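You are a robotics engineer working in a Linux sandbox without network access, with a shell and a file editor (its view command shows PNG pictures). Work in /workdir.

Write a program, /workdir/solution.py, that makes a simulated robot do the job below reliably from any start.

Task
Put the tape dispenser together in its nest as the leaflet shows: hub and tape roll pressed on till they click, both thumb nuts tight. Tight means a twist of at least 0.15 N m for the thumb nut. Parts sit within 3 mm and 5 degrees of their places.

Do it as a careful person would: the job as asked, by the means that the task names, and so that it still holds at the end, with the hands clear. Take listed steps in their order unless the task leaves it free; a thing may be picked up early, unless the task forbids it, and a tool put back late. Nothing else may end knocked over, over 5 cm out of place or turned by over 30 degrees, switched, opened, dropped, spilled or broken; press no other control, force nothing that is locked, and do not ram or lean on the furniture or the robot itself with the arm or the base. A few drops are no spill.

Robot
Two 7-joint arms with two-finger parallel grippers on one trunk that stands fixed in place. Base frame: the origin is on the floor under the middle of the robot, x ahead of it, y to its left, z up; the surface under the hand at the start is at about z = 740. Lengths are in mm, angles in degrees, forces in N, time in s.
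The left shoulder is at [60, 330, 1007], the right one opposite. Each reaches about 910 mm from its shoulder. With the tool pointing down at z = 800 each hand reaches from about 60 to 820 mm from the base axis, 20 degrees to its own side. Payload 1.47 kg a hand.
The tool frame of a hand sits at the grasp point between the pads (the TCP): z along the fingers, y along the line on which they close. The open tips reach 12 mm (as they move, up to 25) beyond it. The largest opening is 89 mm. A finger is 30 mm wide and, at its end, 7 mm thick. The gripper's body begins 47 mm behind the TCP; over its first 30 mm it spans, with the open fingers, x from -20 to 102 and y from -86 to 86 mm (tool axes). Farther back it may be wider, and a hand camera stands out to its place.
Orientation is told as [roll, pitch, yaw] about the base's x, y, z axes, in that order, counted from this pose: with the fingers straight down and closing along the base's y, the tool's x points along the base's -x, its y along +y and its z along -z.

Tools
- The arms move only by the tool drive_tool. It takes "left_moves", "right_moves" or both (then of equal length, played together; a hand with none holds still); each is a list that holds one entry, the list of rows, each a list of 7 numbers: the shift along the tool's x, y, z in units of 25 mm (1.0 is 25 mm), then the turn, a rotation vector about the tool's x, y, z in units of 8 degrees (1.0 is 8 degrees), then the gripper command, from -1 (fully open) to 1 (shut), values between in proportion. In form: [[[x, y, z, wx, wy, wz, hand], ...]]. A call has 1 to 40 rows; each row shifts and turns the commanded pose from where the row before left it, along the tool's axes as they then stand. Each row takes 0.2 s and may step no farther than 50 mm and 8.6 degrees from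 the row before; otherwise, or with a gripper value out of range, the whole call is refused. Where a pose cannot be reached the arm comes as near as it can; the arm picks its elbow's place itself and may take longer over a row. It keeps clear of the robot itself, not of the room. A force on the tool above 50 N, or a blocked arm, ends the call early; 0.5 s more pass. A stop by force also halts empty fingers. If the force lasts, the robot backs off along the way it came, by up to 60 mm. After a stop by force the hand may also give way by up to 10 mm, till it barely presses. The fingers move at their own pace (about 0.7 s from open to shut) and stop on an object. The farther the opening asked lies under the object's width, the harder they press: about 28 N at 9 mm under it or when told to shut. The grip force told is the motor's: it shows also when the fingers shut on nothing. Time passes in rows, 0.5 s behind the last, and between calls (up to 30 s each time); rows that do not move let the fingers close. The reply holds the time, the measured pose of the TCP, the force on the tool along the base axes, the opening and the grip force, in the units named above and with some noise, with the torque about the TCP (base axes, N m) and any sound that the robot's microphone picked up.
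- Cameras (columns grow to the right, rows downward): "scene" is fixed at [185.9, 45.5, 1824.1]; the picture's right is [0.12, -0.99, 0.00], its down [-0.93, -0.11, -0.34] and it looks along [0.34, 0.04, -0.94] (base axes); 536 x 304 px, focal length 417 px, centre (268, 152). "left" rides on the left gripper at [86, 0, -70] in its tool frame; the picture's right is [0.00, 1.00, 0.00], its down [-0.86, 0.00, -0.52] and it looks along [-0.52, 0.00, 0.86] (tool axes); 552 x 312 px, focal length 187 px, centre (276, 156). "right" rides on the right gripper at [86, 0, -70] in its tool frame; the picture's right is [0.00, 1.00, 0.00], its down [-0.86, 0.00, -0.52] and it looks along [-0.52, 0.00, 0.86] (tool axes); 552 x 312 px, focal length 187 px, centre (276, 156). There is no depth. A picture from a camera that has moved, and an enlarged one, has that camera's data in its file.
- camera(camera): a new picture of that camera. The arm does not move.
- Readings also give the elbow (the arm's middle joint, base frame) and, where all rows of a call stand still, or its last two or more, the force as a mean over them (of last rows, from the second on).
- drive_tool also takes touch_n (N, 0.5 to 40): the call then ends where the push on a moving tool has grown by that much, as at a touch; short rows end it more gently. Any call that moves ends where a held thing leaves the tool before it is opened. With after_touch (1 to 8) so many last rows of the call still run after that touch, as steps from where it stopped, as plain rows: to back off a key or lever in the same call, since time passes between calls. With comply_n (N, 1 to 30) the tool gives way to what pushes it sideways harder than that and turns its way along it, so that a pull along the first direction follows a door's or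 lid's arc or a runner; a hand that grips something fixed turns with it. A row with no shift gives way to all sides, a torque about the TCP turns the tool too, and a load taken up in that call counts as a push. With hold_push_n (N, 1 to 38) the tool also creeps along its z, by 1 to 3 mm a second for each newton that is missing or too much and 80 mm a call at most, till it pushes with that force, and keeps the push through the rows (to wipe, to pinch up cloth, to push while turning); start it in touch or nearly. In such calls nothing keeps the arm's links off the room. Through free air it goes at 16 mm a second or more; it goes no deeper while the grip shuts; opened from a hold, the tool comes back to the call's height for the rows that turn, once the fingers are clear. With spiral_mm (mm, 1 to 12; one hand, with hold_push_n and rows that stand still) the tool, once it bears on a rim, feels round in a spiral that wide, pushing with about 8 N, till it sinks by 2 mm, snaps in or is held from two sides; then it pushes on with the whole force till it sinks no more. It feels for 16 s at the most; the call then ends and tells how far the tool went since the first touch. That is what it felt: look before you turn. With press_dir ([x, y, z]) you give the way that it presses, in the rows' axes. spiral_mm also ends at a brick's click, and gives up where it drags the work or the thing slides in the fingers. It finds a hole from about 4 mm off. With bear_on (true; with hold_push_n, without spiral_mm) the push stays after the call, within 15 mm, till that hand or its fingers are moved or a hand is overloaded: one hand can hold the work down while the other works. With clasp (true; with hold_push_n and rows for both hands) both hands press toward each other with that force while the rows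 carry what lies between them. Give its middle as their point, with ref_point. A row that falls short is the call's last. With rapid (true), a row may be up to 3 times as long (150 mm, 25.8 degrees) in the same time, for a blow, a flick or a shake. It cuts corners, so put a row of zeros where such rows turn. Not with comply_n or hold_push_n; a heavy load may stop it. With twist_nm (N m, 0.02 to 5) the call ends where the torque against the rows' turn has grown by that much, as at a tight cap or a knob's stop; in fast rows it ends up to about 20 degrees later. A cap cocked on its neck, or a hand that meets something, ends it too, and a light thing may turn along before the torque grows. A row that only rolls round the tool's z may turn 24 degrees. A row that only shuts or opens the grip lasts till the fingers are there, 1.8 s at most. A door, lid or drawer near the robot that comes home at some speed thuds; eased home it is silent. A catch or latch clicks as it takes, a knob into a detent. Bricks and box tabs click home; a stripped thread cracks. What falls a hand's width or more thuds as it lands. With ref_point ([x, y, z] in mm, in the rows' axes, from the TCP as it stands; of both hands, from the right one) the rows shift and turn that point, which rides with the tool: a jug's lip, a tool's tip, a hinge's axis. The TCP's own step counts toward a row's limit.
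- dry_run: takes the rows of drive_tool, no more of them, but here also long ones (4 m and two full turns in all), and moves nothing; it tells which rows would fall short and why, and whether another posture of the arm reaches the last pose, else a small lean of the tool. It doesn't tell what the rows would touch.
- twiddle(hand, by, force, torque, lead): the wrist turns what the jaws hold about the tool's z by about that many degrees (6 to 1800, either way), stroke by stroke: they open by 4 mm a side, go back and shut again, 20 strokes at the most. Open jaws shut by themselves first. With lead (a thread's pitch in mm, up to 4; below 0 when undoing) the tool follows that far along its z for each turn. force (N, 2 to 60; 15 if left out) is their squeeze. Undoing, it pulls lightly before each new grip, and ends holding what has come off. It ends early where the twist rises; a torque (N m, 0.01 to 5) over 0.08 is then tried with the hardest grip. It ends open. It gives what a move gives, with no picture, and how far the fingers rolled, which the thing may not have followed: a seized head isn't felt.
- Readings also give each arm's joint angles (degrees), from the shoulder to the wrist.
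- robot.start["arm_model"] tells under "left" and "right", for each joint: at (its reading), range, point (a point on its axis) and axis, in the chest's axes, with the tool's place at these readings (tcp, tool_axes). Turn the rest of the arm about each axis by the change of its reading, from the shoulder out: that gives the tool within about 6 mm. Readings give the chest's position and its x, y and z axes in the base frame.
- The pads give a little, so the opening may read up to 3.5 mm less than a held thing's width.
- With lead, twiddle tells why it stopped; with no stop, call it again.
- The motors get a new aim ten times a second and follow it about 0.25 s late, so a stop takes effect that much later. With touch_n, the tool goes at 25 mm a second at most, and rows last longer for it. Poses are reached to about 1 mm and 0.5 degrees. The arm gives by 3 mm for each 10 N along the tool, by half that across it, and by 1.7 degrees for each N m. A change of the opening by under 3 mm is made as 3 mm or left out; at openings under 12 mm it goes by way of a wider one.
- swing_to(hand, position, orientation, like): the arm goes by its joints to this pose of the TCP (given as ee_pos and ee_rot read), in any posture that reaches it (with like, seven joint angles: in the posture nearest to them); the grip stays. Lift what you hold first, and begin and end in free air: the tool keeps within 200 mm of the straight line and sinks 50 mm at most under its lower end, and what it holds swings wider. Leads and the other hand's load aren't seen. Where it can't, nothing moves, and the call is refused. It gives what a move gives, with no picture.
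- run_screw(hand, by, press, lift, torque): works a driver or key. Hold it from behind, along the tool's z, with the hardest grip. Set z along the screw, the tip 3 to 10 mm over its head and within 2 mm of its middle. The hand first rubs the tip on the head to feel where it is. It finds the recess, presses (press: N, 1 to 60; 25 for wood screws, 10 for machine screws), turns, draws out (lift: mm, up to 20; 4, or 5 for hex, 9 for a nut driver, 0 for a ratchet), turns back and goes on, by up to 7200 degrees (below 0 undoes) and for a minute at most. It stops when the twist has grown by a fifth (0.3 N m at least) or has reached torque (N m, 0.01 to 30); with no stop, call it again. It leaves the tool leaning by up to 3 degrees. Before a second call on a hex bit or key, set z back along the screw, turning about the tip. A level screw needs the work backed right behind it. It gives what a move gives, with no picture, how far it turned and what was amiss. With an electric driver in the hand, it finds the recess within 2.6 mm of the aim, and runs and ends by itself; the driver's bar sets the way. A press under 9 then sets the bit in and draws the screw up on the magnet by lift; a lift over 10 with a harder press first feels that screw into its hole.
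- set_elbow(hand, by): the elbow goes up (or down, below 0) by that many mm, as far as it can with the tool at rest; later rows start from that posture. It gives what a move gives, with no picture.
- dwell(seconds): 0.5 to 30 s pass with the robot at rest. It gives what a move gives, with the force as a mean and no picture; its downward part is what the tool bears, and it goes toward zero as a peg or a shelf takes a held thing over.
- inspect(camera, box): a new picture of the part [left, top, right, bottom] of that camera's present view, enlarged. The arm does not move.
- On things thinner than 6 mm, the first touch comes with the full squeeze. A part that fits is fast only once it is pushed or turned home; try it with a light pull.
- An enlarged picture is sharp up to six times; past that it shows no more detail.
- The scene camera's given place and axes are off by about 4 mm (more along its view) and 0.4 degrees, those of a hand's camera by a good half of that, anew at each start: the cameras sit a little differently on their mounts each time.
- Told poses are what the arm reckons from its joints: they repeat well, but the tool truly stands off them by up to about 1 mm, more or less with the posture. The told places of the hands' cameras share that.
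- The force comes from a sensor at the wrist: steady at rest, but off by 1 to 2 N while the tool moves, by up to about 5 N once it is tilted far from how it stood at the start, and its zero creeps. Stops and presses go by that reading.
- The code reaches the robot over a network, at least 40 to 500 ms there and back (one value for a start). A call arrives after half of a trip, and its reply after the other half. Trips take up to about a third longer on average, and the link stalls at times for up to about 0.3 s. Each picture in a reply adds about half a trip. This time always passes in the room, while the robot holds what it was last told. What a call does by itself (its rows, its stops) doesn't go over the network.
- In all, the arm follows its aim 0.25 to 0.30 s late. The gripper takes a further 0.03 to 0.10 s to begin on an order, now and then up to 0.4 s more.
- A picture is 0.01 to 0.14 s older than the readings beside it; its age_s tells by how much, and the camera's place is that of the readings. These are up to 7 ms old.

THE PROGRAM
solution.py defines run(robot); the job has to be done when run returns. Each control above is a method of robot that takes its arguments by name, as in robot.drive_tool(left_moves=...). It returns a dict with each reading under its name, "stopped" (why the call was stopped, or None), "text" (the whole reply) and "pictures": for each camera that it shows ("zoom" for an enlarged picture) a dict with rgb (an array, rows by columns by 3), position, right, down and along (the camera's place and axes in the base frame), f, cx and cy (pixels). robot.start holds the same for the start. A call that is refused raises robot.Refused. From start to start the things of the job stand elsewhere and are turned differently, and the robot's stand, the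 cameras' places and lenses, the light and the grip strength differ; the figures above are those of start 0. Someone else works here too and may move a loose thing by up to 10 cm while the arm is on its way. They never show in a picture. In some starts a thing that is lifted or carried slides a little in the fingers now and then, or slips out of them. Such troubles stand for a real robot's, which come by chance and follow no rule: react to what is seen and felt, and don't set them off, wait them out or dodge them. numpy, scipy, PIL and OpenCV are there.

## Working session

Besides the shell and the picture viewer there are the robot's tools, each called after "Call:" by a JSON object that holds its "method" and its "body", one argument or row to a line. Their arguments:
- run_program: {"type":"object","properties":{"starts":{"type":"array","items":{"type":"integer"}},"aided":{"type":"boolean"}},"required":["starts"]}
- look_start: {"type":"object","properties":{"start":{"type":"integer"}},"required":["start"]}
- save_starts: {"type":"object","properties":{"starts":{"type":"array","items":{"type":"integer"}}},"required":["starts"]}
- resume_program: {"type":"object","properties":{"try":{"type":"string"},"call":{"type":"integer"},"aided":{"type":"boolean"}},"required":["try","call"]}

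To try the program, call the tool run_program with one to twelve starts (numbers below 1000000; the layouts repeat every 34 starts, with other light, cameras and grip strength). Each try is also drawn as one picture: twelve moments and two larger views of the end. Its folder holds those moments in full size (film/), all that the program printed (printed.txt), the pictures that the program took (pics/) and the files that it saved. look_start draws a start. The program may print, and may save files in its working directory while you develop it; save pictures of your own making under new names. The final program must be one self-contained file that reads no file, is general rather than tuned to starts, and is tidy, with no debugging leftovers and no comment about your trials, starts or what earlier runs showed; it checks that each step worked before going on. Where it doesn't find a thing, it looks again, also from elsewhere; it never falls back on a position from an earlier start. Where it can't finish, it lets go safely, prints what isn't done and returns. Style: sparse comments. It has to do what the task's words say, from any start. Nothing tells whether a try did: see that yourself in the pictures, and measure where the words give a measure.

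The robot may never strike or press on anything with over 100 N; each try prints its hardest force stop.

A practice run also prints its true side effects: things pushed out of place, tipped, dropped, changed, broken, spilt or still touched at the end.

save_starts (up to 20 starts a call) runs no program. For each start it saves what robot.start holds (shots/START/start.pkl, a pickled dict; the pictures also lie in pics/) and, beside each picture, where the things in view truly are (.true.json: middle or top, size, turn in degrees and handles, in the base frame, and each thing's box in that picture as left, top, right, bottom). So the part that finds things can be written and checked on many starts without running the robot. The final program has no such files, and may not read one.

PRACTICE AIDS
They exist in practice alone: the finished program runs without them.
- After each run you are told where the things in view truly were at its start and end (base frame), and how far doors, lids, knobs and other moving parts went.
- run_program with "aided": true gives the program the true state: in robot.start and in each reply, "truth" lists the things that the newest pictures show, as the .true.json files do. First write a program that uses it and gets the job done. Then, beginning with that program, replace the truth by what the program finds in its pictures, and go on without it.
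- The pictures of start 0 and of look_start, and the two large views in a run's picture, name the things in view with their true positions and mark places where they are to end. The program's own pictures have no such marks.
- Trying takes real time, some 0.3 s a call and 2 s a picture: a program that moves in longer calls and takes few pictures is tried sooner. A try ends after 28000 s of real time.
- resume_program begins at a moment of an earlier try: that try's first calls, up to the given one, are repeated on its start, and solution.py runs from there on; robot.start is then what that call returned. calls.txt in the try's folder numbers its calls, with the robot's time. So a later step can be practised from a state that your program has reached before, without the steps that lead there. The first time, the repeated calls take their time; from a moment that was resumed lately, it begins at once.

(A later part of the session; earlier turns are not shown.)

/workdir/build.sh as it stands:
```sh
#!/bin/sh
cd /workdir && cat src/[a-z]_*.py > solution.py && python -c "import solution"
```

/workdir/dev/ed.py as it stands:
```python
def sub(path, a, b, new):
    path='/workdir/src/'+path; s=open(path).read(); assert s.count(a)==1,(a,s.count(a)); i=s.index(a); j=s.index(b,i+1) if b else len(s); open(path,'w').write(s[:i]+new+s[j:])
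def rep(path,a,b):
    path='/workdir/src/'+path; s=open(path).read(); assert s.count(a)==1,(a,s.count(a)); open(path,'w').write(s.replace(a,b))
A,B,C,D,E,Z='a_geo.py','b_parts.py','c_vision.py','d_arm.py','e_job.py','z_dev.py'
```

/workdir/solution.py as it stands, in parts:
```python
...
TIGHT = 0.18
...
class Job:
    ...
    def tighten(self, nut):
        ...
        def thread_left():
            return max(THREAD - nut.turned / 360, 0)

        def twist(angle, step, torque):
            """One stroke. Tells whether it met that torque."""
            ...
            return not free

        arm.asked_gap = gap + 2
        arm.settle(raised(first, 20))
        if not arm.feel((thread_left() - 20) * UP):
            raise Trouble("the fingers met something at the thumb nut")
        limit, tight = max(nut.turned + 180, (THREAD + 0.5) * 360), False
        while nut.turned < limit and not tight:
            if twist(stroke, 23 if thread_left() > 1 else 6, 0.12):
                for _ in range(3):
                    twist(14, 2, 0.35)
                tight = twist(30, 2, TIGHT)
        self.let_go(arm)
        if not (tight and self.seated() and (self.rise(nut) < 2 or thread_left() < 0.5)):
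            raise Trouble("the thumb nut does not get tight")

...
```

```bash
cd /workdir && cat src/d_arm.py src/z_dev.py; ls runs | tail -15
```

```text
# ---------------------------------------------------------------- arms

OPEN = 89.0
FINGERS_DOWN = np.diag([-1.0, 1.0, -1.0])


class Trouble(Exception):
    """A step did not go as it should, and may be tried again."""


class Lost(Exception):
    """The job can't go on."""


def tip_reach(gap):
    """How far the fingertips stand beyond the TCP; they swing on 55 mm links."""
    return np.sqrt(55 ** 2 - (35.5 - (OPEN - gap) / 2) ** 2) - 30


def hand_boxes(gap):
    """The hand as boxes (x0, x1, y0, y1, z0, z1) in the tool frame, the fingers first."""
    tip, y = tip_reach(gap), gap / 2
    finger = [(-15, 15, y, y + 7.5, tip - 20, tip), (-15, 15, y, y + 12, tip - 45, tip - 20),
              (-19, 19, y, y + 32, -70, tip - 45)]
    mirrored = [(x0, x1, -y1, -y0, z0, z1) for x0, x1, y0, y1, z0, z1 in finger]
    knuckle = 53 + 0.4 * gap
    return np.array(finger + mirrored + [(-25, 25, -52, 52, -80, -47), (-12, 12, -knuckle, knuckle, -72, tip - 54),
                                         (30, 104, -17, 17, -125, -65), (-53, 45, -56, 56, -300, -77)], float)


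def clearance(T, gap, points):
    """The least distance from the hand at pose T to any of the points."""
    P = apply(inv(T), points)
    boxes = hand_boxes(gap)
    outside = np.maximum(np.maximum(boxes[:, None, ::2] - P, P - boxes[:, None, 1::2]), 0)
    return np.sqrt((outside ** 2).sum(2).min(initial=1e6)) if lowest(T, gap) > TABLE_Z + 0.5 else 0.0


def lowest(T, gap):
    """The height of the hand's lowest point."""
    boxes = hand_boxes(gap)
    return T[2, 3] + np.minimum(boxes[:, ::2] * T[2, :3], boxes[:, 1::2] * T[2, :3]).sum(1).min()


def pointing_down(p, yaw, tilt=0.0):
    """A tool pose with the camera toward `yaw`; `tilt` swings the fingers toward the camera's side."""
    return pose(p, turn((0, 0, yaw + 180)) @ FINGERS_DOWN @ turn((0, tilt, 0)))


def tilt_of(T):
    return 180 - lean(T)


def straightened(T):
    """The nearest tool pose with the fingers straight down."""
    return pose(T[:3, 3], turn(unit(np.cross(UP, T[:3, 2])) * tilt_of(T)) @ T[:3, :3])


class Arm:
    def __init__(self, robot, side):
        self.robot, self.side, self.sign = robot, side, 1 if side == "left" else -1
        self.model = {key: np.array(robot.start["arm_model"][side][key], float)
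                      for key in ("at", "point", "axis", "tcp", "tool_axes")}
        self.chest = pose(robot.start["chest position"], np.array(robot.start["chest axes"], float).T)
        self.shoulder = apply(self.chest, self.model["point"][0])
        self.heard, self.load, self.held, self.balked = "", None, None, []
        self.read(robot.start)
        self.aim, self.asked_gap = self.tool, OPEN
        picture = robot.start["pictures"][side]
        self.eye = inv(self.tool) @ camera_pose(picture)
        self.f, self.picture_size = picture["f"], np.array(picture["rgb"].shape[1::-1])
        self.white, self.mount = white_point(picture), np.zeros(6)
        self.home = pointing_down((380, 450 * self.sign, TABLE_Z + 300), 0)

    def read(self, reply):
        def own(name):
            return np.array(reply[f"{self.side}_{name}"], float)
        R = Rotation.from_euler("xyz", own("ee_rot"), degrees=True).as_matrix() @ FINGERS_DOWN
        self.tool, self.gap, self.joints = pose(own("ee_pos"), R), float(own("finger_gap")), own("joint angles")
        self.force, self.stopped = own("contact_force"), reply.get("stopped")
        self.heard += str(reply.get("heard") or "")

    def outward(self, T):
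        away = T[:3, 3] - self.shoulder
        return unit(away - T[:3, 2] * (away @ T[:3, 2]))

    def roll(self, T):
        """The last joint's angle at pose T, counter-clockwise from above."""
        return heading(self.outward(T) @ T[:3, :3])

    def reaches(self, T):
        """Whether the arm takes pose T with its elbow and wrist well bent, clear of the other arm."""
        wrist = T[:3, 3] - 247 * T[:3, 2] - 76 * self.outward(T) - self.shoulder
        span, out = np.linalg.norm(wrist), np.hypot(*wrist[:2])
        if span > 640 or out < 150 or abs(self.roll(T)) > 150 or T[1, 3] * self.sign < -200:
            return False
        slope = np.arctan2(wrist[2], out) - np.arccos((351 ** 2 + span ** 2 - 298 ** 2) / (702 * span)) - 0.22
        pointing = np.arctan2(T[2, 2], T[:2, 2] @ wrist[:2] / out)
        return np.degrees(slope - pointing) > 8

    def posture(self, T):
        """Joint angles for pose T with the elbow straight up."""
        def miss(x):
            tool = pose(self.model["tcp"], self.model["tool_axes"].T)
            changes = np.insert(x, 2, 0) - self.model["at"]
            for point, axis, change in reversed(list(zip(self.model["point"], self.model["axis"], changes))):
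                tool = pose(point, turn(axis * change)) @ pose(-point) @ tool
            off = inv(T) @ self.chest @ tool
            return np.r_[off[:3, 3], 5 * turn_vector(off[:3, :3])]
        way = self.model["axis"][0][2]
        guess = [way * heading(T[:3, 3] - self.shoulder), 20, 100, 0, 60, -way * self.roll(T)]
        return np.insert(least_squares(miss, guess).x, 2, 0)

    def swing(self, T):
        angles = Rotation.from_matrix(T[:3, :3] @ FINGERS_DOWN).as_euler("xyz", degrees=True)
        self.read(self.robot.swing_to(hand=self.side, position=T[:3, 3].tolist(), orientation=angles.tolist(),
                                      like=self.posture(T).tolist()))
        self.aim = self.tool if self.stopped else T

    def play(self, poses, **options):
        """Drives through the poses, one a row. Tells whether they all ran."""
        for first in range(0, len(poses), 40):
            rows = []
            for T in poses[first:first + 40]:
                step, self.aim = inv(self.aim) @ T, T
                rows.append(np.r_[step[:3, 3] / 25, turn_vector(step[:3, :3]) / 8, 1 - 2 * self.asked_gap / OPEN])
            self.read(self.robot.drive_tool(**{f"{self.side}_moves": [np.array(rows).tolist()]}, **options))
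            if self.stopped:
                self.aim = self.tool
                return False
        return True

    def line(self, A, B, stride=48.0):
        """Poses from A to B that start and end gently and turn the way the wrist can."""
        yaw = self.roll(B) - self.roll(A) + heading(B[:3, 3] - self.shoulder) - heading(A[:3, 3] - self.shoulder)
        yaw += turn_vector(turn(-yaw * UP) @ B[:3, :3] @ A[:3, :3].T)[2]
        rest, shift = turn_vector(turn(-yaw * UP) @ B[:3, :3] @ A[:3, :3].T), B[:3, 3] - A[:3, 3]
        length = max(np.linalg.norm(shift) / stride, np.linalg.norm(yaw * UP + rest) / 8.4)
        paces = [0.25]
        while sum(paces) < length:
            paces.insert(len(paces) // 2, 0.55 if len(paces) < 3 else 1.0)
        return [pose(A[:3, 3] + t * shift, turn(t * yaw * UP) @ turn(t * rest) @ A[:3, :3])
                for t in np.cumsum(paces) / sum(paces)]

    def move(self, *goals, stride=48.0, **options):
        poses = [T for A, B in zip((self.aim,) + goals, goals) for T in self.line(A, B, stride)]
        if not self.play(poses + poses[-1:], **options):
            raise Trouble(f"the {self.side} arm was stopped: {self.stopped}")
        if np.linalg.norm(self.tool[:3, 3] - self.aim[:3, 3]) > 8:
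            self.aim = self.tool
            raise Trouble(f"the {self.side} arm fell short")

    def lower(self, T):
        """Goes down among the things, slowly enough to stop at a touch."""
        self.move(T, touch_n=10)

    def settle(self, T):
        """Comes down to T in steps, each of which takes out what the one before missed by."""
        offset = np.zeros(3)
        for go, rise in ((self.lower, 9), (self.move, 6), (self.move, 3), (self.move, 0)):
            go(pose(offset + rise * UP) @ T)
            miss = (T[:3, 3] - self.tool[:3, 3]) * (1, 1, 0)
            offset += 0.7 * miss
        note("settled", miss, offset)

    def feel(self, shift, force=4.0, stride=4.0):
        """Shifts the tool till it touches something. Tells whether it got all the way."""
        return self.play(self.line(self.aim, pose(shift) @ self.aim, stride), touch_n=force)

    def spiral(self):
        """Presses down lightly and feels round till the load sinks in."""
        self.play([self.aim] * 10, hold_push_n=8, spiral_mm=4, press_dir=(-self.tool[2, :3]).tolist())
        self.aim = self.tool

    def withdraw(self, shift):
        """Backs out of a contact; the command may have run ahead of the tool there."""
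        goal = pose(shift) @ self.tool
        for _ in range(3):
            self.play(self.line(self.aim, goal, 12) + [goal] * 2)
            if np.linalg.norm(self.tool[:3, 3] - goal[:3, 3]) < 1.5:
                break
            self.aim = self.tool

    def press(self, done):
        """Presses down ever harder till `done`, steering against the way the arm bends under the load."""
        start, outward = self.aim, self.outward(self.tool)
        for force in (8, 14, 20, 25, 30, 34, 38, 40, 42):
            more = force - self.force[2]
            shift = 0.2 * self.force * (1, 1, 0) - more * (0.27 * outward + 0.7 * UP * (force > 38))
            T = pose(self.aim[:3, 3] + shift, turn(0.06 * more * np.cross(UP, outward)) @ self.aim[:3, :3])
            push = {"hold_push_n": force, "bear_on": True} if force <= 38 else {}
            if not self.play(self.line(self.aim, T, 1.2) + [T] * 2, **push) or done():
                break
        self.play(self.line(self.aim, raised(start, 0.85 * max(self.force[2], 0)), 6))
        self.aim = start

    def jaws(self, gap):
        self.asked_gap = float(np.clip(gap, 0, OPEN))
        self.play([self.aim])

    def look(self, at=None, covers=()):
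        """A view from the hand's camera, enlarged on the points `at` if given."""
        if at is None:
            reply, name = self.robot.camera(camera=self.side), self.side
        else:
            Q, size = apply(inv(self.tool @ self.eye @ small_move(self.mount)), at), self.picture_size
            pixels = np.clip(Q[:, :2] / np.maximum(Q[:, 2:], 1) * self.f + size / 2, 0, size)
            half = size / 2 * np.clip(((np.ptp(pixels, axis=0) + 20) / size).max(), 1 / 6, 1)
            middle = np.clip((pixels.min(0) + pixels.max(0)) / 2, half, size - half)
            window = np.round(np.r_[middle - half, middle + half]).astype(int).tolist()
            reply, name = self.robot.inspect(camera=self.side, box=window), "zoom"
        picture = reply["pictures"][name]
        self.tool = camera_pose(picture) @ inv(self.eye)
        fingers = Shape(*[(z0, z1 + 1, box(x0 - 1, x1 + 1, y0 - 0.5, y1 + 2))
                          for x0, x1, y0, y1, z0, z1 in hand_boxes(self.gap)[:7]])
        return View(picture, self.white, self.mount, [(self.tool, fingers), *covers])


import warnings; warnings.simplefilter("ignore")
import pickle as _pk, traceback as _tb, time as _time
_LOG, _NOTES, _TRUTH = [], [], {}
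def _fmt(x):
    if isinstance(x, np.ndarray) and x.shape == (4, 4):
        return '<%.1f %.1f %.1f|%.1f %.1f %.1f>' % (*x[:3, 3], *Rotation.from_matrix(x[:3, :3]).as_euler('xyz', degrees=True))
    if isinstance(x, (np.ndarray, list, tuple)): return '[' + ' '.join(_fmt(y) for y in x) + ']'
    if isinstance(x, (float, np.floating)): return '%.2f' % x
    return str(x)
_init = View.__init__
def _init2(self, picture, white, *a, **k):
    _init(self, picture, white, *a, **k); self.picture = {**picture, 'white': white}
View.__init__ = _init2
def note(*a, views=None, items=(), **k):
    _LOG.append('# ' + ' '.join(_fmt(x) for x in a) + (' @%d' % len(_NOTES) if views else ''))
    if views:
        _NOTES.append(dict(tag=a[0], views=[(v.picture, v.mount.copy(), [(T, s.source) for T, s in v.covers]) for v in views],
                           items=[(T, kind.name) for T, kind in items], **k))
class _Spy:
    def __init__(s, r): s.r, s.start, s.Refused, s.n = r, r.start, r.Refused, 0
    def __getattr__(s, name):
        def call(**k):
            s.n += 1
            a = ' '.join('%s=%s' % (q, len(v[0]) if q.endswith('moves') else _fmt(v)) for q, v in k.items())
            try: r = getattr(s.r, name)(**k)
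            except s.Refused as e:
                _LOG.append('%d %s %s REFUSED %s' % (s.n, name, a, e)); raise
            h = k.get('hand') or k.get('camera') or ('left' if 'left_moves' in k else 'right')
            keys = set(r)
            extra = [l for l in r['text'].splitlines() if not l.startswith(('left joints allow', 'right joints allow', 'left_', 'right_', 't:', 'chest', 'truth', 'stops so far'))]
            extra = ['TOUCH' if 'changed by as much as was asked' in l else l for l in extra]
            _LOG.append('%d %s %s -> t=%s %s | %s' % (s.n, name, a, r.get('t'), ' '.join(str(r.get(h + '_' + q)).replace(' ', '') for q in ('ee_pos', 'ee_rot', 'contact_force', 'wrist_torque', 'finger_gap', 'joint angles')) if name not in ('inspect', 'camera') else '', ' / '.join(extra) if name not in ('inspect', 'camera') else ''))
            for t in r.get('truth') or []:
                key = (t['name'], tuple(t['centre']), t['tilt'], t['yaw'])
                if key not in _TRUTH:
                    _TRUTH[key] = 1; _LOG.append('  truth %s %s tilt %s yaw %s' % key)
            return r
        return call
_run = run
def run(robot):
    t0 = _time.process_time()
    try: _run(_Spy(robot))
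    except Exception:
        _LOG.append(_tb.format_exc()); print(_LOG[-1][-500:])
    _LOG.append('# cpu %.0f' % (_time.process_time() - t0))
    open('log.txt', 'w').write('\n'.join(_LOG) + '\n'); _pk.dump(_NOTES, open('notes.pkl', 'wb'))
038_start160
039_start159
040_start159
041_start161
041_start162
041_start163
041_start164
041_start165
041_start166
041_start167
041_start168
041_start169
041_start170
041_start171
041_start172
```

```bash
cd /workdir && grep -nE "twist_nm=0\.(35|18)|# stroke" runs/041_start170/log.txt | tail -50 | cut -c1-260 | grep -B3 -A1 -E "twist_nm" | tail -30
```

```text
672:# stroke 2172.57 40.93 False [-2.40 -0.60 -0.20] 22.80 
676:493 drive_tool left_moves=8 twist_nm=0.35 -> t=866.5 [557.6,192.8,841.0] [0.0,0.0,-159.6] [-2.1,-0.7,0.2] [0.08,-0.08,-0.13] 22.8 [18.2,17.9,-2.9,116.0,1.3,46.1,35.0] | stopped in row 4 (left hand): the torque grew by the amount asked; the commanded pose i
677:# stroke 2174.30 1.73 False [-1.50 -0.80 -0.30] 22.80 
681:497 drive_tool left_moves=8 twist_nm=0.35 -> t=872.0 [558.1,192.9,841.1] [0.0,-0.1,-159.3] [-0.9,-0.6,0.4] [-0.01,-0.05,-0.07] 22.8 [18.1,18.0,-2.9,115.9,1.3,46.1,35.1] | stopped in row 4 (left hand): the torque grew by the amount asked; the commanded pose
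682:# stroke 2175.73 1.43 False [-0.50 -0.60 0.10] 22.80 
686:501 drive_tool left_moves=8 twist_nm=0.35 -> t=877.6 [557.5,192.6,841.2] [0.0,-0.1,-159.9] [-1.7,-0.8,0.5] [0.04,-0.02,-0.12] 22.8 [18.0,17.9,-2.8,116.0,1.3,46.2,34.6] | stopped in row 4 (left hand): the torque grew by the amount asked; the commanded pose 
687:# stroke 2177.76 2.03 False [-1.30 -0.80 0.30] 22.80 
691:505 drive_tool left_moves=16 twist_nm=0.18 -> t=883.3 [558.2,193.7,841.2] [0.0,-0.1,-158.4] [-0.6,-0.4,0.3] [0.03,-0.09,-0.05] 22.4 [18.1,18.0,-3.0,115.9,1.5,46.2,35.8] | stopped in row 4 (left hand): the torque grew by the amount asked; the commanded pose
692:# stroke 2178.29 0.53 False [-0.10 -0.30 -0.10] 22.40 
--
809:# stroke 1724.87 143.52 True [-0.30 -0.40 0.00] 22.80 
814:# stroke 1868.49 143.62 True [0.00 -0.30 -0.10] 22.80 
819:# stroke 1949.71 81.22 False [0.30 0.60 -0.40] 22.80 
823:606 drive_tool left_moves=8 twist_nm=0.35 -> t=1068.0 [630.7,158.0,842.2] [0.1,0.0,-138.6] [-0.7,-0.3,0.7] [0.04,-0.1,0.01] 22.4 [20.7,31.6,-4.7,94.8,3.1,53.6,56.2] | 
824:# stroke 1963.53 13.82 True [0.40 -0.30 0.20] 22.40 
828:610 drive_tool left_moves=8 twist_nm=0.35 -> t=1074.6 [631.2,157.7,842.0] [0.1,0.0,-138.8] [-2.7,0.4,1.0] [0.07,-0.09,0.01] 22.8 [20.6,31.7,-4.7,94.7,3.1,53.7,56.1] | 
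829:# stroke 1977.56 14.02 True [-2.20 0.80 -0.10] 22.80 
833:614 drive_tool left_moves=8 twist_nm=0.35 -> t=1082.7 [631.0,158.0,841.8] [0.1,-0.1,-138.8] [-0.9,-0.6,0.5] [0.1,-0.12,0.01] 22.4 [20.6,31.7,-4.6,94.8,3.2,53.6,56.0] | 
834:# stroke 1991.58 14.02 True [-0.20 -0.30 0.00] 22.40 
838:618 drive_tool left_moves=16 twist_nm=0.18 -> t=1090.7 [630.6,157.5,841.9] [0.1,0.0,-154.8] [-0.7,-0.3,0.4] [0.1,-0.1,0.0] 22.8 [18.2,31.5,-1.7,94.8,1.3,53.6,41.2] | 
839:# stroke 2021.60 30.02 True [0.10 0.30 -0.10] 22.80 
844:# stroke 2139.82 118.22 False [-0.10 0.50 0.10] 22.80 
848:626 drive_tool left_moves=8 twist_nm=0.35 -> t=1108.3 [631.0,157.5,841.5] [0.2,-0.1,-138.4] [-0.5,-0.6,0.3] [0.05,-0.12,0.04] 22.8 [20.6,31.7,-4.7,94.7,3.2,53.6,56.3] | 
849:# stroke 2153.45 13.62 True [0.50 -0.50 -0.20] 22.80 
853:630 drive_tool left_moves=8 twist_nm=0.35 -> t=1114.8 [631.1,157.4,841.7] [0.2,-0.1,-138.6] [-0.8,-0.5,0.5] [0.05,-0.09,0.06] 22.8 [20.6,31.7,-4.6,94.7,3.2,53.6,56.2] | 
854:# stroke 2167.27 13.82 True [0.10 -0.30 0.00] 22.80 
858:634 drive_tool left_moves=8 twist_nm=0.35 -> t=1122.1 [631.2,157.2,841.8] [0.1,0.1,-138.5] [-0.8,-0.3,0.5] [0.06,-0.12,0.06] 22.4 [20.7,31.7,-4.7,94.7,3.1,53.6,56.4] | 
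859:# stroke 2180.99 13.72 True [0.10 -0.20 -0.20] 22.40 
863:638 drive_tool left_moves=16 twist_nm=0.18 -> t=1127.7 [631.0,157.8,841.3] [0.2,0.0,-125.7] [-1.5,0.3,0.5] [0.03,-0.16,-0.06] 22.8 [22.6,31.8,-7.0,94.9,4.6,53.5,68.2] | stopped in row 4 (left hand): the torque grew by the amount asked; the commanded pose i
864:# stroke 2181.91 0.92 False [-0.80 0.50 0.30] 22.80 
```

```bash
cd /workdir && ls runs/041_start170; cat runs/041_start170/printed.txt; grep -h "twist_nm=0.18" runs/041_start*/log.txt | cut -c1-330
```

```text
calls.txt
film.png
log.txt
printed.txt
solution.py
The dispenser is assembled.
455 drive_tool right_moves=16 twist_nm=0.18 -> t=679.1 [557.5,93.9,841.7] [0.1,-0.2,166.7] [0.5,0.0,0.2] [0.03,0.06,-0.01] 22.8 [32.8,44.1,11.3,74.6,-8.8,62.3,58.3] | 
487 drive_tool right_moves=16 twist_nm=0.18 -> t=729.7 [557.8,93.6,841.2] [0.1,0.0,-167.9] [0.4,-0.3,0.2] [0.03,0.07,-0.04] 22.4 [30.1,44.5,15.2,74.8,-12.1,62.3,34.8] | stopped in row 4 (right hand): the torque grew by the amount asked; the commanded pose is now the measured one
596 drive_tool right_moves=16 twist_nm=0.18 -> t=898.1 [631.3,57.8,842.1] [0.0,-0.1,-103.4] [0.4,-0.8,-0.2] [0.1,0.02,0.01] 22.8 [23.4,55.5,20.9,56.5,-18.2,70.9,-34.9] | 
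620 drive_tool right_moves=16 twist_nm=0.18 -> t=939.2 [631.2,57.4,841.4] [0.0,0.1,-74.4] [-0.3,0.0,-0.2] [0.12,0.02,-0.06] 22.8 [21.5,55.9,24.3,57.0,-20.9,70.9,-62.7] | stopped in row 3 (right hand): the torque grew by the amount asked; the commanded pose is now the measured one
480 drive_tool right_moves=16 twist_nm=0.18 -> t=682.1 [557.8,92.8,841.5] [-0.1,0.3,-159.9] [-0.9,-0.9,0.7] [-0.02,-0.04,-0.15] 22.8 [34.7,43.4,8.2,75.7,-6.4,61.1,23.6] | stopped in row 4 (right hand): the torque grew by the amount asked; the commanded pose is now the measured one
593 drive_tool right_moves=16 twist_nm=0.18 -> t=854.4 [631.4,56.3,841.8] [0.1,-0.1,-104.1] [0.3,0.6,-0.1] [-0.07,-0.04,0.02] 22.4 [26.9,54.1,13.7,57.5,-11.9,69.6,-36.8] | 
617 drive_tool right_moves=16 twist_nm=0.18 -> t=892.4 [631.4,56.3,841.2] [0.3,-0.1,-75.0] [-0.7,1.3,0.0] [-0.06,-0.03,-0.05] 22.8 [24.3,54.4,18.4,58.2,-16.1,69.4,-64.0] | stopped in row 4 (right hand): the torque grew by the amount asked; the commanded pose is now the measured one
504 drive_tool left_moves=16 twist_nm=0.18 -> t=716.9 [607.3,143.0,841.0] [-0.1,0.1,-166.3] [-0.7,-0.6,0.1] [-0.04,-0.05,-0.06] 22.8 [9.1,28.9,11.4,99.9,-7.2,51.9,37.3] | stopped in row 3 (left hand): the torque grew by the amount asked; the commanded pose is now the measured one
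621 drive_tool left_moves=16 twist_nm=0.18 -> t=899.6 [681.1,107.7,841.1] [0.1,-0.1,-128.1] [-0.8,1.0,0.0] [0.0,-0.07,-0.01] 22.8 [19.7,44.8,-0.1,72.7,0.2,62.4,71.5] | stopped in row 3 (left hand): the torque grew by the amount asked; the commanded pose is now the measured one
442 drive_tool right_moves=16 twist_nm=0.18 -> t=663.5 [556.6,43.0,841.1] [-0.1,0.1,-161.7] [0.3,-0.8,-0.3] [0.12,0.09,-0.06] 22.4 [31.7,36.6,6.7,87.0,-4.7,56.6,21.4] | stopped in row 4 (right hand): the torque grew by the amount asked; the commanded pose is now the measured one
561 drive_tool left_moves=16 twist_nm=0.18 -> t=859.4 [630.0,7.5,842.0] [0.0,-0.1,-138.3] [0.3,-0.1,0.3] [0.03,0.06,0.01] 22.8 [38.5,44.6,-13.4,74.2,10.7,62.5,65.6] | stopped in row 4 (left hand): the torque grew by the amount asked; the commanded pose is now the measured one
508 drive_tool right_moves=16 twist_nm=0.18 -> t=956.7 [557.3,93.5,841.2] [0.0,0.1,-160.7] [-2.0,-0.4,0.5] [-0.03,-0.13,-0.09] 22.8 [39.2,43.3,1.8,75.3,-1.4,61.3,21.9] | stopped in row 3 (right hand): the torque grew by the amount asked; the commanded pose is now the measured one
628 drive_tool left_moves=16 twist_nm=0.18 -> t=1211.2 [631.2,57.9,840.9] [0.2,-0.2,-134.8] [0.0,0.6,-0.5] [-0.03,0.03,-0.04] 22.8 [32.1,39.1,-8.9,83.1,6.9,58.2,66.7] | stopped in row 4 (left hand): the torque grew by the amount asked; the commanded pose is now the measured one
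483 drive_tool left_moves=16 twist_nm=0.18 -> t=674.1 [607.2,143.9,841.9] [0.1,0.2,-160.4] [0.3,-0.4,0.2] [0.01,0.08,-0.09] 22.7 [28.4,28.7,-11.1,100.1,6.8,51.7,34.0] | stopped in row 3 (left hand): the torque grew by the amount asked; the commanded pose is now the measured one
603 drive_tool left_moves=16 twist_nm=0.18 -> t=861.1 [680.6,107.4,841.4] [0.2,0.1,-128.9] [0.3,0.6,0.3] [0.0,0.09,-0.08] 22.7 [30.3,45.7,-16.0,72.9,12.8,62.9,64.2] | stopped in row 4 (left hand): the torque grew by the amount asked; the commanded pose is now the measured one
484 drive_tool left_moves=16 twist_nm=0.18 -> t=850.7 [557.6,192.3,840.7] [0.0,-0.1,-160.0] [0.6,-0.4,0.0] [-0.03,0.09,-0.08] 22.9 [13.7,18.0,1.9,116.0,-0.7,46.1,35.9] | stopped in row 3 (left hand): the torque grew by the amount asked; the commanded pose is now the measured one
615 drive_tool left_moves=16 twist_nm=0.18 -> t=1094.3 [631.1,157.3,842.6] [0.4,0.0,-154.3] [0.7,0.7,0.1] [-0.05,0.11,-0.01] 22.6 [18.0,31.5,-1.6,94.9,1.4,53.4,41.5] | 
639 drive_tool left_moves=16 twist_nm=0.18 -> t=1146.0 [631.5,156.8,841.4] [0.1,0.0,-125.8] [0.8,0.8,0.3] [-0.03,0.13,-0.06] 22.9 [22.6,31.9,-6.9,94.6,4.5,53.6,68.2] | stopped in row 4 (left hand): the torque grew by the amount asked; the commanded pose is now the measured one
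467 drive_tool right_moves=16 twist_nm=0.18 -> t=712.2 [557.9,43.1,842.1] [0.0,-0.3,169.2] [0.7,0.1,-0.2] [0.0,0.12,0.0] 22.8 [30.2,37.1,8.5,86.1,-5.9,57.5,51.0] | 
503 drive_tool right_moves=16 twist_nm=0.18 -> t=771.1 [557.3,42.7,841.5] [-0.1,0.0,-161.9] [-0.1,0.4,0.0] [-0.07,0.16,-0.1] 22.8 [26.8,37.3,13.1,86.6,-9.3,57.2,24.2] | stopped in row 3 (right hand): the torque grew by the amount asked; the commanded pose is now the measured one
620 drive_tool right_moves=16 twist_nm=0.18 -> t=963.9 [631.8,6.8,841.6] [0.2,0.0,-107.1] [-1.5,0.2,0.5] [0.02,0.16,0.03] 22.4 [20.4,46.8,15.8,70.9,-12.9,63.8,-35.8] | 
640 drive_tool right_moves=16 twist_nm=0.18 -> t=997.7 [631.1,8.1,841.4] [0.2,0.1,-78.0] [0.1,1.9,0.1] [-0.01,0.13,-0.07] 22.8 [17.3,47.5,20.7,71.0,-16.8,64.2,-62.9] | stopped in row 4 (right hand): the torque grew by the amount asked; the commanded pose is now the measured one
513 drive_tool left_moves=16 twist_nm=0.18 -> t=803.7 [557.8,93.3,840.7] [0.1,0.0,-166.7] [-1.4,-1.1,-0.8] [0.06,-0.11,-0.11] 22.8 [19.7,23.8,6.3,107.4,-3.2,48.9,40.9] | stopped in row 3 (left hand): the torque grew by the amount asked; the commanded pose is now the measured one
626 drive_tool left_moves=16 twist_nm=0.18 -> t=996.1 [631.3,58.4,841.5] [0.2,0.0,-163.4] [-0.6,0.0,-0.6] [0.03,-0.09,-0.03] 22.8 [23.8,38.7,2.1,83.2,-1.3,58.0,42.7] | 
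646 drive_tool left_moves=16 twist_nm=0.18 -> t=1031.2 [631.2,58.9,841.5] [0.1,-0.2,-134.2] [-1.3,0.7,-0.9] [0.02,-0.1,-0.08] 22.8 [28.1,38.7,-3.7,83.1,2.9,58.2,69.4] | stopped in row 4 (left hand): the torque grew by the amount asked; the commanded pose is now the measured one
485 drive_tool left_moves=16 twist_nm=0.18 -> t=853.6 [557.8,193.2,841.8] [-0.1,-0.1,172.1] [-0.1,0.1,0.6] [0.0,-0.03,0.01] 22.8 [14.9,17.9,0.5,116.0,-0.3,46.3,7.7] | 
505 drive_tool left_moves=16 twist_nm=0.18 -> t=883.3 [558.2,193.7,841.2] [0.0,-0.1,-158.4] [-0.6,-0.4,0.3] [0.03,-0.09,-0.05] 22.4 [18.1,18.0,-3.0,115.9,1.5,46.2,35.8] | stopped in row 4 (left hand): the torque grew by the amount asked; the commanded pose is now the measured one
618 drive_tool left_moves=16 twist_nm=0.18 -> t=1090.7 [630.6,157.5,841.9] [0.1,0.0,-154.8] [-0.7,-0.3,0.4] [0.1,-0.1,0.0] 22.8 [18.2,31.5,-1.7,94.8,1.3,53.6,41.2] | 
638 drive_tool left_moves=16 twist_nm=0.18 -> t=1127.7 [631.0,157.8,841.3] [0.2,0.0,-125.7] [-1.5,0.3,0.5] [0.03,-0.16,-0.06] 22.8 [22.6,31.8,-7.0,94.9,4.6,53.5,68.2] | stopped in row 4 (left hand): the torque grew by the amount asked; the commanded pose is now the measured one
460 drive_tool right_moves=16 twist_nm=0.18 -> t=662.6 [556.6,44.2,842.3] [0.0,0.0,173.7] [0.3,-0.1,0.2] [0.03,0.07,0.01] 22.2 [38.7,36.5,-2.2,86.7,1.6,56.8,42.4] | 
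492 drive_tool right_moves=16 twist_nm=0.18 -> t=712.1 [555.1,43.3,841.3] [0.1,0.1,-157.9] [0.3,-0.9,0.0] [-0.02,0.08,-0.02] 22.6 [34.1,36.3,3.8,87.3,-2.9,56.4,16.7] | stopped in row 4 (right hand): the torque grew by the amount asked; the commanded pose is now the measured one
601 drive_tool right_moves=16 twist_nm=0.18 -> t=876.4 [630.8,7.5,841.8] [-0.1,-0.1,-107.0] [0.5,-0.7,0.8] [0.05,0.08,0.02] 22.6 [23.8,46.3,10.5,70.7,-8.4,63.8,-38.1] | 
625 drive_tool right_moves=16 twist_nm=0.18 -> t=920.8 [630.5,8.8,841.5] [0.1,0.1,-77.5] [0.1,0.8,0.8] [0.05,0.09,-0.03] 22.6 [20.3,46.8,16.1,71.0,-12.9,63.8,-65.3] | stopped in row 3 (right hand): the torque grew by the amount asked; the commanded pose is now the measured one
468 drive_tool right_moves=16 twist_nm=0.18 -> t=703.0 [556.8,142.8,842.4] [0.0,0.1,171.1] [1.1,0.3,0.0] [0.03,0.17,0.02] 22.7 [40.5,52.0,5.5,60.3,-4.8,67.8,54.6] | 
500 drive_tool right_moves=16 twist_nm=0.18 -> t=756.9 [556.8,142.8,841.5] [0.2,0.1,-161.7] [0.6,-0.7,0.1] [0.02,0.14,-0.06] 22.4 [38.9,52.3,8.5,60.2,-7.5,67.9,28.6] | stopped in row 4 (right hand): the torque grew by the amount asked; the commanded pose is now the measured one
620 drive_tool left_moves=16 twist_nm=0.18 -> t=968.9 [631.9,109.2,841.7] [-0.1,-0.1,-129.9] [-2.0,2.2,-0.5] [-0.12,-0.14,-0.1] 22.7 [24.5,35.0,-4.3,89.4,3.1,55.9,69.3] | stopped in row 4 (left hand): the torque grew by the amount asked; the commanded pose is now the measured one
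```

```bash
cd /workdir/dev && cat > /tmp/e.py <<'EOF'
from ed import *
rep(E, """            if twist(stroke, 23 if thread_left() > 1 else 6, 0.12):
""", """            if twist(stroke, 23 if thread_left() > 1 else 6, 0.12) and twist(30, 2, TIGHT):
""")
EOF
PYTHONPATH=. python /tmp/e.py && cd .. && ./build.sh && grep -n -A6 "while nut.turned < limit" solution.py; cat dev/s.sh; df -h /workdir | tail -1
```

```text
1467:        while nut.turned < limit and not tight:
1468-            if twist(stroke, 23 if thread_left() > 1 else 6, 0.12) and twist(30, 2, TIGHT):
1469-                for _ in range(3):
1470-                    twist(14, 2, 0.35)
1471-                tight = twist(30, 2, TIGHT)
1472-        self.let_go(arm)
1473-        if not (tight and self.seated() and (self.rise(nut) < 2 or thread_left() < 0.5)):
#!/bin/sh
python /workdir/dev/sum.py "$@" | sed -E 's/(<thud>)? ![a-z]* arm was stopped: DROPPED!/!/g; s/\?{6,}/?+/g' | cut -c1-900
/dev/vda        252G  2.2G   79G   3% /
```

Call:
{"method": "run_program", "body": {
  "starts": [173,174,175,176,177,178,179,180,181,182,183,184]
}}

```text
start 173: the program ran to its end; ended at 1006 s after 679 calls; force stops 0; side effects: none; picture: runs/042_start173/film.png
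truly, at the start (base frame, mm): dispenser frame middle [398.0, 258.0, 776.0], turned -114.0 degrees; guide sleeve middle [552.0, 180.0, 765.0], turned -32.0 degrees; rubber roller middle [740.0, 52.0, 765.0], turned 108.0 degrees; palm cover middle [632.0, 181.0, 765.0], turned 56.0 degrees; side plate middle [579.0, -212.0, 758.0], turned 102.0 degrees; roll hub middle [513.0, -389.0, 759.0], turned -98.0 degrees; spare tape roll middle [430.0, -65.0, 764.0], turned 40.0 degrees; thumb nut middle [411.0, -187.0, 746.0], turned 99.0 degrees; thumb nut middle [660.0, -141.0, 746.0], turned 76.0 degrees; plate rest middle [616.0, -230.0, 747.0], turned -98.0 degrees
truly, at the end (base frame, mm): dispenser frame middle [593.0, -9.0, 788.0], turned -89.0 degrees; guide sleeve middle [544.0, 19.0, 783.0], turned -47.0 degrees; rubber roller middle [556.0, 43.0, 783.0], turned 5.0 degrees; palm cover middle [628.0, -35.0, 783.0], turned -89.0 degrees; side plate middle [593.0, 31.0, 815.0], turned -89.0 degrees; roll hub middle [590.0, -35.0, 777.0], turned -87.0 degrees; spare tape roll middle [590.0, -35.0, 784.0], turned 38.0 degrees; thumb nut middle [631.0, 9.0, 819.0], turned 91.0 degrees; thumb nut middle [556.0, 43.0, 818.0], turned -4.0 degrees; plate rest middle [616.0, -230.0, 747.0], turned -98.0 degrees
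The dispenser is assembled.

start 174: the program ran to its end; ended at 917 s after 651 calls; force stops 0; side effects: none; picture: runs/042_start174/film.png
truly, at the start (base frame, mm): dispenser frame middle [642.0, 376.0, 776.0], turned -178.0 degrees; guide sleeve middle [508.0, 119.0, 765.0], turned -9.0 degrees; rubber roller middle [459.0, 166.0, 765.0], turned 176.0 degrees; palm cover middle [587.0, 254.0, 765.0], turned -156.0 degrees; side plate middle [681.0, -420.0, 746.0], turned -120.0 degrees; roll hub middle [417.0, -13.0, 759.0], turned 27.0 degrees; spare tape roll middle [410.0, -265.0, 764.0], turned 159.0 degrees; thumb nut middle [616.0, -275.0, 746.0], turned -68.0 degrees; thumb nut middle [745.0, -355.0, 746.0], turned -29.0 degrees; plate rest middle [710.0, -130.0, 747.0], turned -90.0 degrees; dispenser leaflet middle [887.0, -27.0, 873.0], turned -94.0 degrees
truly, at the end (base frame, mm): dispenser frame middle [593.0, 41.0, 788.0], turned -90.0 degrees; guide sleeve middle [545.0, 68.0, 783.0], turned -6.0 degrees; rubber roller middle [557.0, 92.0, 783.0], turned -153.0 degrees; palm cover middle [628.0, 14.0, 783.0], turned -89.0 degrees; side plate middle [593.0, 80.0, 815.0], turned -90.0 degrees; roll hub middle [590.0, 15.0, 777.0], turned 28.0 degrees; spare tape roll middle [590.0, 15.0, 784.0], turned -171.0 degrees; thumb nut middle [557.0, 92.0, 818.0], turned -84.0 degrees; thumb nut middle [631.0, 58.0, 819.0], turned -11.0 degrees
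The dispenser is assembled.

start 175: the program ran to its end; ended at 982 s after 687 calls; force stops 0; side effects: none; picture: runs/042_start175/film.png
truly, at the start (base frame, mm): dispenser frame middle [520.0, 271.0, 776.0], turned -34.0 degrees; guide sleeve middle [734.0, 177.0, 765.0], turned 175.0 degrees; rubber roller middle [733.0, 302.0, 765.0], turned 75.0 degrees; palm cover middle [709.0, 6.0, 765.0], turned 119.0 degrees; side plate middle [719.0, -212.0, 757.0], turned 68.0 degrees; roll hub middle [444.0, 93.0, 759.0], turned 74.0 degrees; spare tape roll middle [480.0, -321.0, 764.0], turned 106.0 degrees; thumb nut middle [548.0, -203.0, 746.0], turned 177.0 degrees; thumb nut middle [664.0, -310.0, 746.0], turned -72.0 degrees; plate rest middle [665.0, -190.0, 747.0], turned -59.0 degrees
truly, at the end (base frame, mm): dispenser frame middle [593.0, 41.0, 788.0], turned -90.0 degrees; guide sleeve middle [545.0, 69.0, 783.0], turned -120.0 degrees; rubber roller middle [557.0, 93.0, 783.0], turned 135.0 degrees; palm cover middle [628.0, 14.0, 783.0], turned -90.0 degrees; side plate middle [594.0, 81.0, 815.0], turned -90.0 degrees; roll hub middle [590.0, 15.0, 777.0], turned 74.0 degrees; spare tape roll middle [590.0, 15.0, 784.0], turned 138.0 degrees; thumb nut middle [557.0, 93.0, 818.0], turned 149.0 degrees; thumb nut middle [631.0, 58.0, 819.0], turned -46.0 degrees
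The dispenser is assembled.

start 176: the program ran to its end; ended at 995 s after 652 calls; force stops 0; side effects: none; picture: runs/042_start176/film.png
truly, at the start (base frame, mm): dispenser frame middle [536.0, 366.0, 776.0], turned -23.0 degrees; guide sleeve middle [740.0, 43.0, 765.0], turned 64.0 degrees; rubber roller middle [450.0, -9.0, 765.0], turned 177.0 degrees; palm cover middle [709.0, 183.0, 765.0], turned -125.0 degrees; side plate middle [776.0, -253.0, 752.0], turned 41.0 degrees; roll hub middle [341.0, -30.0, 759.0], turned 150.0 degrees; spare tape roll middle [576.0, -303.0, 764.0], turned -28.0 degrees; thumb nut middle [342.0, -218.0, 746.0], turned 39.0 degrees; thumb nut middle [748.0, -264.0, 746.0], turned -109.0 degrees; plate rest middle [710.0, -130.0, 747.0], turned -90.0 degrees
truly, at the end (base frame, mm): dispenser frame middle [593.0, 41.0, 788.0], turned -90.0 degrees; guide sleeve middle [545.0, 69.0, 783.0], turned 124.0 degrees; rubber roller middle [557.0, 93.0, 783.0], turned -153.0 degrees; palm cover middle [629.0, 15.0, 783.0], turned -89.0 degrees; side plate middle [594.0, 80.0, 815.0], turned -90.0 degrees; roll hub middle [590.0, 15.0, 777.0], turned 150.0 degrees; spare tape roll middle [590.0, 15.0, 784.0], turned 2.0 degrees; thumb nut middle [557.0, 93.0, 818.0], turned 13.0 degrees; thumb nut middle [631.0, 58.0, 819.0], turned -92.0 degrees
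The dispenser is assembled.

start 177: the program ran to its end; ended at 1092 s after 712 calls; force stops 0; side effects: none; picture: runs/042_start177/film.png
truly, at the start (base frame, mm): dispenser frame middle [521.0, 251.0, 776.0], turned -4.0 degrees; guide sleeve middle [679.0, 126.0, 765.0], turned -78.0 degrees; rubber roller middle [669.0, 219.0, 765.0], turned -55.0 degrees; palm cover middle [779.0, 165.0, 765.0], turned -103.0 degrees; side plate middle [749.0, 11.0, 754.0], turned -91.0 degrees; roll hub middle [479.0, 69.0, 759.0], turned -67.0 degrees; spare tape roll middle [495.0, -259.0, 764.0], turned -72.0 degrees; thumb nut middle [564.0, -153.0, 746.0], turned -25.0 degrees; thumb nut middle [684.0, -197.0, 746.0], turned 74.0 degrees
truly, at the end (base frame, mm): dispenser frame middle [643.0, -9.0, 788.0], turned -90.0 degrees; guide sleeve middle [594.0, 19.0, 783.0], turned -91.0 degrees; rubber roller middle [606.0, 43.0, 783.0], turned -144.0 degrees; palm cover middle [678.0, -35.0, 783.0], turned -90.0 degrees; side plate middle [644.0, 31.0, 815.0], turned -89.0 degrees; roll hub middle [640.0, -35.0, 777.0], turned -96.0 degrees; spare tape roll middle [640.0, -35.0, 784.0], turned -55.0 degrees; thumb nut middle [607.0, 43.0, 818.0], turned 0.0 degrees; thumb nut middle [681.0, 8.0, 819.0], turned 42.0 degrees
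The dispenser is assembled.

start 178: the program ran to its end; ended at 1105 s after 663 calls; force stops 0; side effects: none; picture: runs/042_start178/film.png
truly, at the start (base frame, mm): dispenser frame middle [655.0, 170.0, 776.0], turned -179.0 degrees; guide sleeve middle [461.0, 24.0, 765.0], turned -127.0 degrees; rubber roller middle [641.0, 292.0, 765.0], turned 177.0 degrees; palm cover middle [496.0, 124.0, 765.0], turned 178.0 degrees; side plate middle [497.0, -67.0, 753.0], turned 46.0 degrees; roll hub middle [578.0, -251.0, 759.0], turned 177.0 degrees; spare tape roll middle [453.0, -327.0, 764.0], turned 108.0 degrees; thumb nut middle [443.0, -200.0, 746.0], turned -159.0 degrees; thumb nut middle [815.0, -326.0, 746.0], turned -27.0 degrees; plate rest middle [710.0, -230.0, 747.0], turned -90.0 degrees
truly, at the end (base frame, mm): dispenser frame middle [593.0, -59.0, 788.0], turned -90.0 degrees; guide sleeve middle [545.0, -31.0, 783.0], turned -129.0 degrees; rubber roller middle [558.0, -7.0, 783.0], turned 71.0 degrees; palm cover middle [627.0, -86.0, 783.0], turned -91.0 degrees; side plate middle [594.0, -20.0, 815.0], turned -90.0 degrees; roll hub middle [590.0, -85.0, 777.0], turned 176.0 degrees; spare tape roll middle [590.0, -85.0, 784.0], turned 137.0 degrees; thumb nut middle [631.0, -42.0, 819.0], turned 132.0 degrees; thumb nut middle [557.0, -7.0, 818.0], turned -33.0 degrees
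The dispenser is assembled.

start 179: the program ran to its end; ended at 1103 s after 646 calls; force stops 0; side effects: none; picture: runs/042_start179/film.png
truly, at the start (base frame, mm): dispenser frame middle [384.0, 275.0, 776.0], turned 100.0 degrees; guide sleeve middle [726.0, 101.0, 765.0], turned -21.0 degrees; rubber roller middle [703.0, 276.0, 765.0], turned 168.0 degrees; palm cover middle [613.0, 504.0, 765.0], turned 134.0 degrees; side plate middle [678.0, -185.0, 746.0], turned 142.0 degrees; roll hub middle [406.0, 101.0, 759.0], turned 135.0 degrees; spare tape roll middle [464.0, -234.0, 764.0], turned -9.0 degrees; thumb nut middle [497.0, 102.0, 746.0], turned -166.0 degrees; thumb nut middle [737.0, 43.0, 746.0], turned -126.0 degrees; plate rest middle [710.0, -30.0, 747.0], turned -90.0 degrees
truly, at the end (base frame, mm): dispenser frame middle [594.0, 141.0, 788.0], turned -90.0 degrees; palm cover middle [628.0, 114.0, 783.0], turned -90.0 degrees; side plate middle [594.0, 180.0, 815.0], turned -90.0 degrees; roll hub middle [590.0, 115.0, 777.0], turned 136.0 degrees; spare tape roll middle [590.0, 115.0, 784.0], turned 20.0 degrees; thumb nut middle [557.0, 192.0, 818.0], turned 166.0 degrees; thumb nut middle [631.0, 158.0, 819.0], turned -152.0 degrees
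The dispenser is assembled.

start 180: the program ran to its end; ended at 890 s after 612 calls; force stops 0; side effects: none; picture: runs/042_start180/film.png
truly, at the start (base frame, mm): dispenser frame middle [416.0, 262.0, 776.0], turned -143.0 degrees; guide sleeve middle [556.0, 239.0, 765.0], turned 126.0 degrees; rubber roller middle [731.0, 214.0, 765.0], turned -168.0 degrees; palm cover middle [726.0, 89.0, 765.0], turned 161.0 degrees; side plate middle [364.0, -199.0, 746.0], turned 56.0 degrees; roll hub middle [495.0, -119.0, 759.0], turned 26.0 degrees; spare tape roll middle [584.0, -340.0, 764.0], turned 0.0 degrees; thumb nut middle [748.0, -318.0, 746.0], turned 178.0 degrees; thumb nut middle [598.0, -257.0, 746.0], turned -106.0 degrees
truly, at the end (base frame, mm): dispenser frame middle [593.0, 41.0, 788.0], turned -90.0 degrees; guide sleeve middle [545.0, 68.0, 783.0], turned 113.0 degrees; rubber roller middle [557.0, 93.0, 783.0], turned 102.0 degrees; palm cover middle [628.0, 14.0, 783.0], turned -90.0 degrees; side plate middle [594.0, 80.0, 815.0], turned -90.0 degrees; roll hub middle [590.0, 15.0, 777.0], turned 40.0 degrees; spare tape roll middle [590.0, 15.0, 784.0], turned 30.0 degrees; thumb nut middle [631.0, 58.0, 819.0], turned -169.0 degrees; thumb nut middle [557.0, 93.0, 818.0], turned -131.0 degrees
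The dispenser is assembled.

start 181: the program ran to its end; ended at 1092 s after 643 calls; force stops 0; side effects: none; picture: runs/042_start181/film.png
truly, at the start (base frame, mm): dispenser frame middle [599.0, 468.0, 776.0], turned 41.0 degrees; guide sleeve middle [516.0, 264.0, 765.0], turned -70.0 degrees; rubber roller middle [388.0, 252.0, 765.0], turned 14.0 degrees; palm cover middle [724.0, 306.0, 765.0], turned 103.0 degrees; side plate middle [596.0, -82.0, 746.0], turned -108.0 degrees; roll hub middle [760.0, -235.0, 759.0], turned -155.0 degrees; spare tape roll middle [459.0, -177.0, 764.0], turned -153.0 degrees; thumb nut middle [458.0, 20.0, 746.0], turned 87.0 degrees; thumb nut middle [731.0, -5.0, 746.0], turned 179.0 degrees
truly, at the end (base frame, mm): dispenser frame middle [593.0, 90.0, 788.0], turned -90.0 degrees; guide sleeve middle [545.0, 118.0, 783.0], turned -86.0 degrees; rubber roller middle [557.0, 142.0, 783.0], turned -74.0 degrees; palm cover middle [628.0, 64.0, 783.0], turned -90.0 degrees; side plate middle [594.0, 130.0, 815.0], turned -89.0 degrees; roll hub middle [590.0, 64.0, 777.0], turned -124.0 degrees; spare tape roll middle [590.0, 64.0, 784.0], turned -139.0 degrees; thumb nut middle [631.0, 108.0, 819.0], turned 103.0 degrees; thumb nut middle [557.0, 142.0, 818.0], turned 175.0 degrees
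The dispenser is assembled.

start 182: the program ran to its end; ended at 1031 s after 702 calls; force stops 0; side effects: none; picture: runs/042_start182/film.png
truly, at the start (base frame, mm): dispenser frame middle [494.0, 156.0, 776.0], turned -164.0 degrees; guide sleeve middle [608.0, 168.0, 765.0], turned -22.0 degrees; rubber roller middle [771.0, 219.0, 765.0], turned 156.0 degrees; palm cover middle [735.0, 59.0, 765.0], turned 91.0 degrees; side plate middle [711.0, -286.0, 754.0], turned -134.0 degrees; roll hub middle [612.0, -443.0, 759.0], turned 62.0 degrees; spare tape roll middle [414.0, -484.0, 764.0], turned -85.0 degrees; thumb nut middle [469.0, -272.0, 746.0], turned -102.0 degrees; thumb nut middle [545.0, -272.0, 746.0], turned 157.0 degrees
truly, at the end (base frame, mm): dispenser frame middle [593.0, -59.0, 788.0], turned -89.0 degrees; guide sleeve middle [544.0, -31.0, 783.0], turned -32.0 degrees; rubber roller middle [556.0, -7.0, 783.0], turned 48.0 degrees; palm cover middle [628.0, -85.0, 783.0], turned -90.0 degrees; side plate middle [593.0, -19.0, 815.0], turned -89.0 degrees; roll hub middle [591.0, -85.0, 777.0], turned 93.0 degrees; spare tape roll middle [591.0, -85.0, 784.0], turned -40.0 degrees; thumb nut middle [631.0, -42.0, 819.0], turned -177.0 degrees
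The dispenser is assembled.

start 183: the program ran to its end; ended at 1651 s after 1018 calls; force stops 0; side effects: none; picture: runs/042_start183/film.png
truly, at the start (base frame, mm): dispenser frame middle [525.0, 398.0, 776.0], turned 108.0 degrees; guide sleeve middle [735.0, 241.0, 765.0], turned 90.0 degrees; rubber roller middle [580.0, 254.0, 765.0], turned 180.0 degrees; palm cover middle [717.0, 134.0, 765.0], turned -123.0 degrees; side plate middle [443.0, 13.0, 746.0], turned 124.0 degrees; roll hub middle [556.0, -167.0, 759.0], turned 65.0 degrees; spare tape roll middle [577.0, -294.0, 764.0], turned -82.0 degrees; thumb nut middle [668.0, -311.0, 746.0], turned -23.0 degrees; thumb nut middle [455.0, -368.0, 746.0], turned -116.0 degrees; plate rest middle [710.0, -130.0, 747.0], turned -90.0 degrees
truly, at the end (base frame, mm): dispenser frame middle [593.0, 41.0, 788.0], turned -90.0 degrees; guide sleeve middle [545.0, 69.0, 783.0], turned -90.0 degrees; rubber roller middle [557.0, 93.0, 783.0], turned -120.0 degrees; palm cover middle [628.0, 14.0, 783.0], turned -90.0 degrees; side plate middle [594.0, 81.0, 815.0], turned -90.0 degrees; roll hub middle [590.0, 15.0, 777.0], turned 84.0 degrees; spare tape roll middle [590.0, 15.0, 784.0], turned -53.0 degrees; thumb nut middle [557.0, 93.0, 818.0], turned -41.0 degrees; thumb nut middle [631.0, 58.0, 819.0], turned -75.0 degrees
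The dispenser is assembled.

start 184: the program ran to its end; ended at 1157 s after 659 calls; force stops 0; side effects: none; picture: runs/042_start184/film.png
truly, at the start (base frame, mm): dispenser frame middle [753.0, 405.0, 776.0], turned -21.0 degrees; guide sleeve middle [601.0, 371.0, 765.0], turned -95.0 degrees; rubber roller middle [677.0, 251.0, 765.0], turned -8.0 degrees; palm cover middle [793.0, 73.0, 765.0], turned -106.0 degrees; side plate middle [738.0, -297.0, 746.0], turned 164.0 degrees; roll hub middle [637.0, -135.0, 759.0], turned 148.0 degrees; spare tape roll middle [511.0, -271.0, 764.0], turned -108.0 degrees; thumb nut middle [523.0, 39.0, 746.0], turned -61.0 degrees; thumb nut middle [476.0, -78.0, 746.0], turned -119.0 degrees; plate rest middle [760.0, -80.0, 747.0], turned -90.0 degrees
truly, at the end (base frame, mm): dispenser frame middle [644.0, 91.0, 788.0], turned -90.0 degrees; guide sleeve middle [595.0, 119.0, 783.0], turned -124.0 degrees; rubber roller middle [607.0, 143.0, 783.0], turned -113.0 degrees; palm cover middle [678.0, 65.0, 783.0], turned -90.0 degrees; side plate middle [644.0, 131.0, 815.0], turned -90.0 degrees; roll hub middle [640.0, 65.0, 777.0], turned 175.0 degrees; spare tape roll middle [640.0, 65.0, 784.0], turned -79.0 degrees; thumb nut middle [681.0, 108.0, 819.0], turned -90.0 degrees; thumb nut middle [607.0, 143.0, 818.0], turned -93.0 degrees
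The dispenser is assembled.
```

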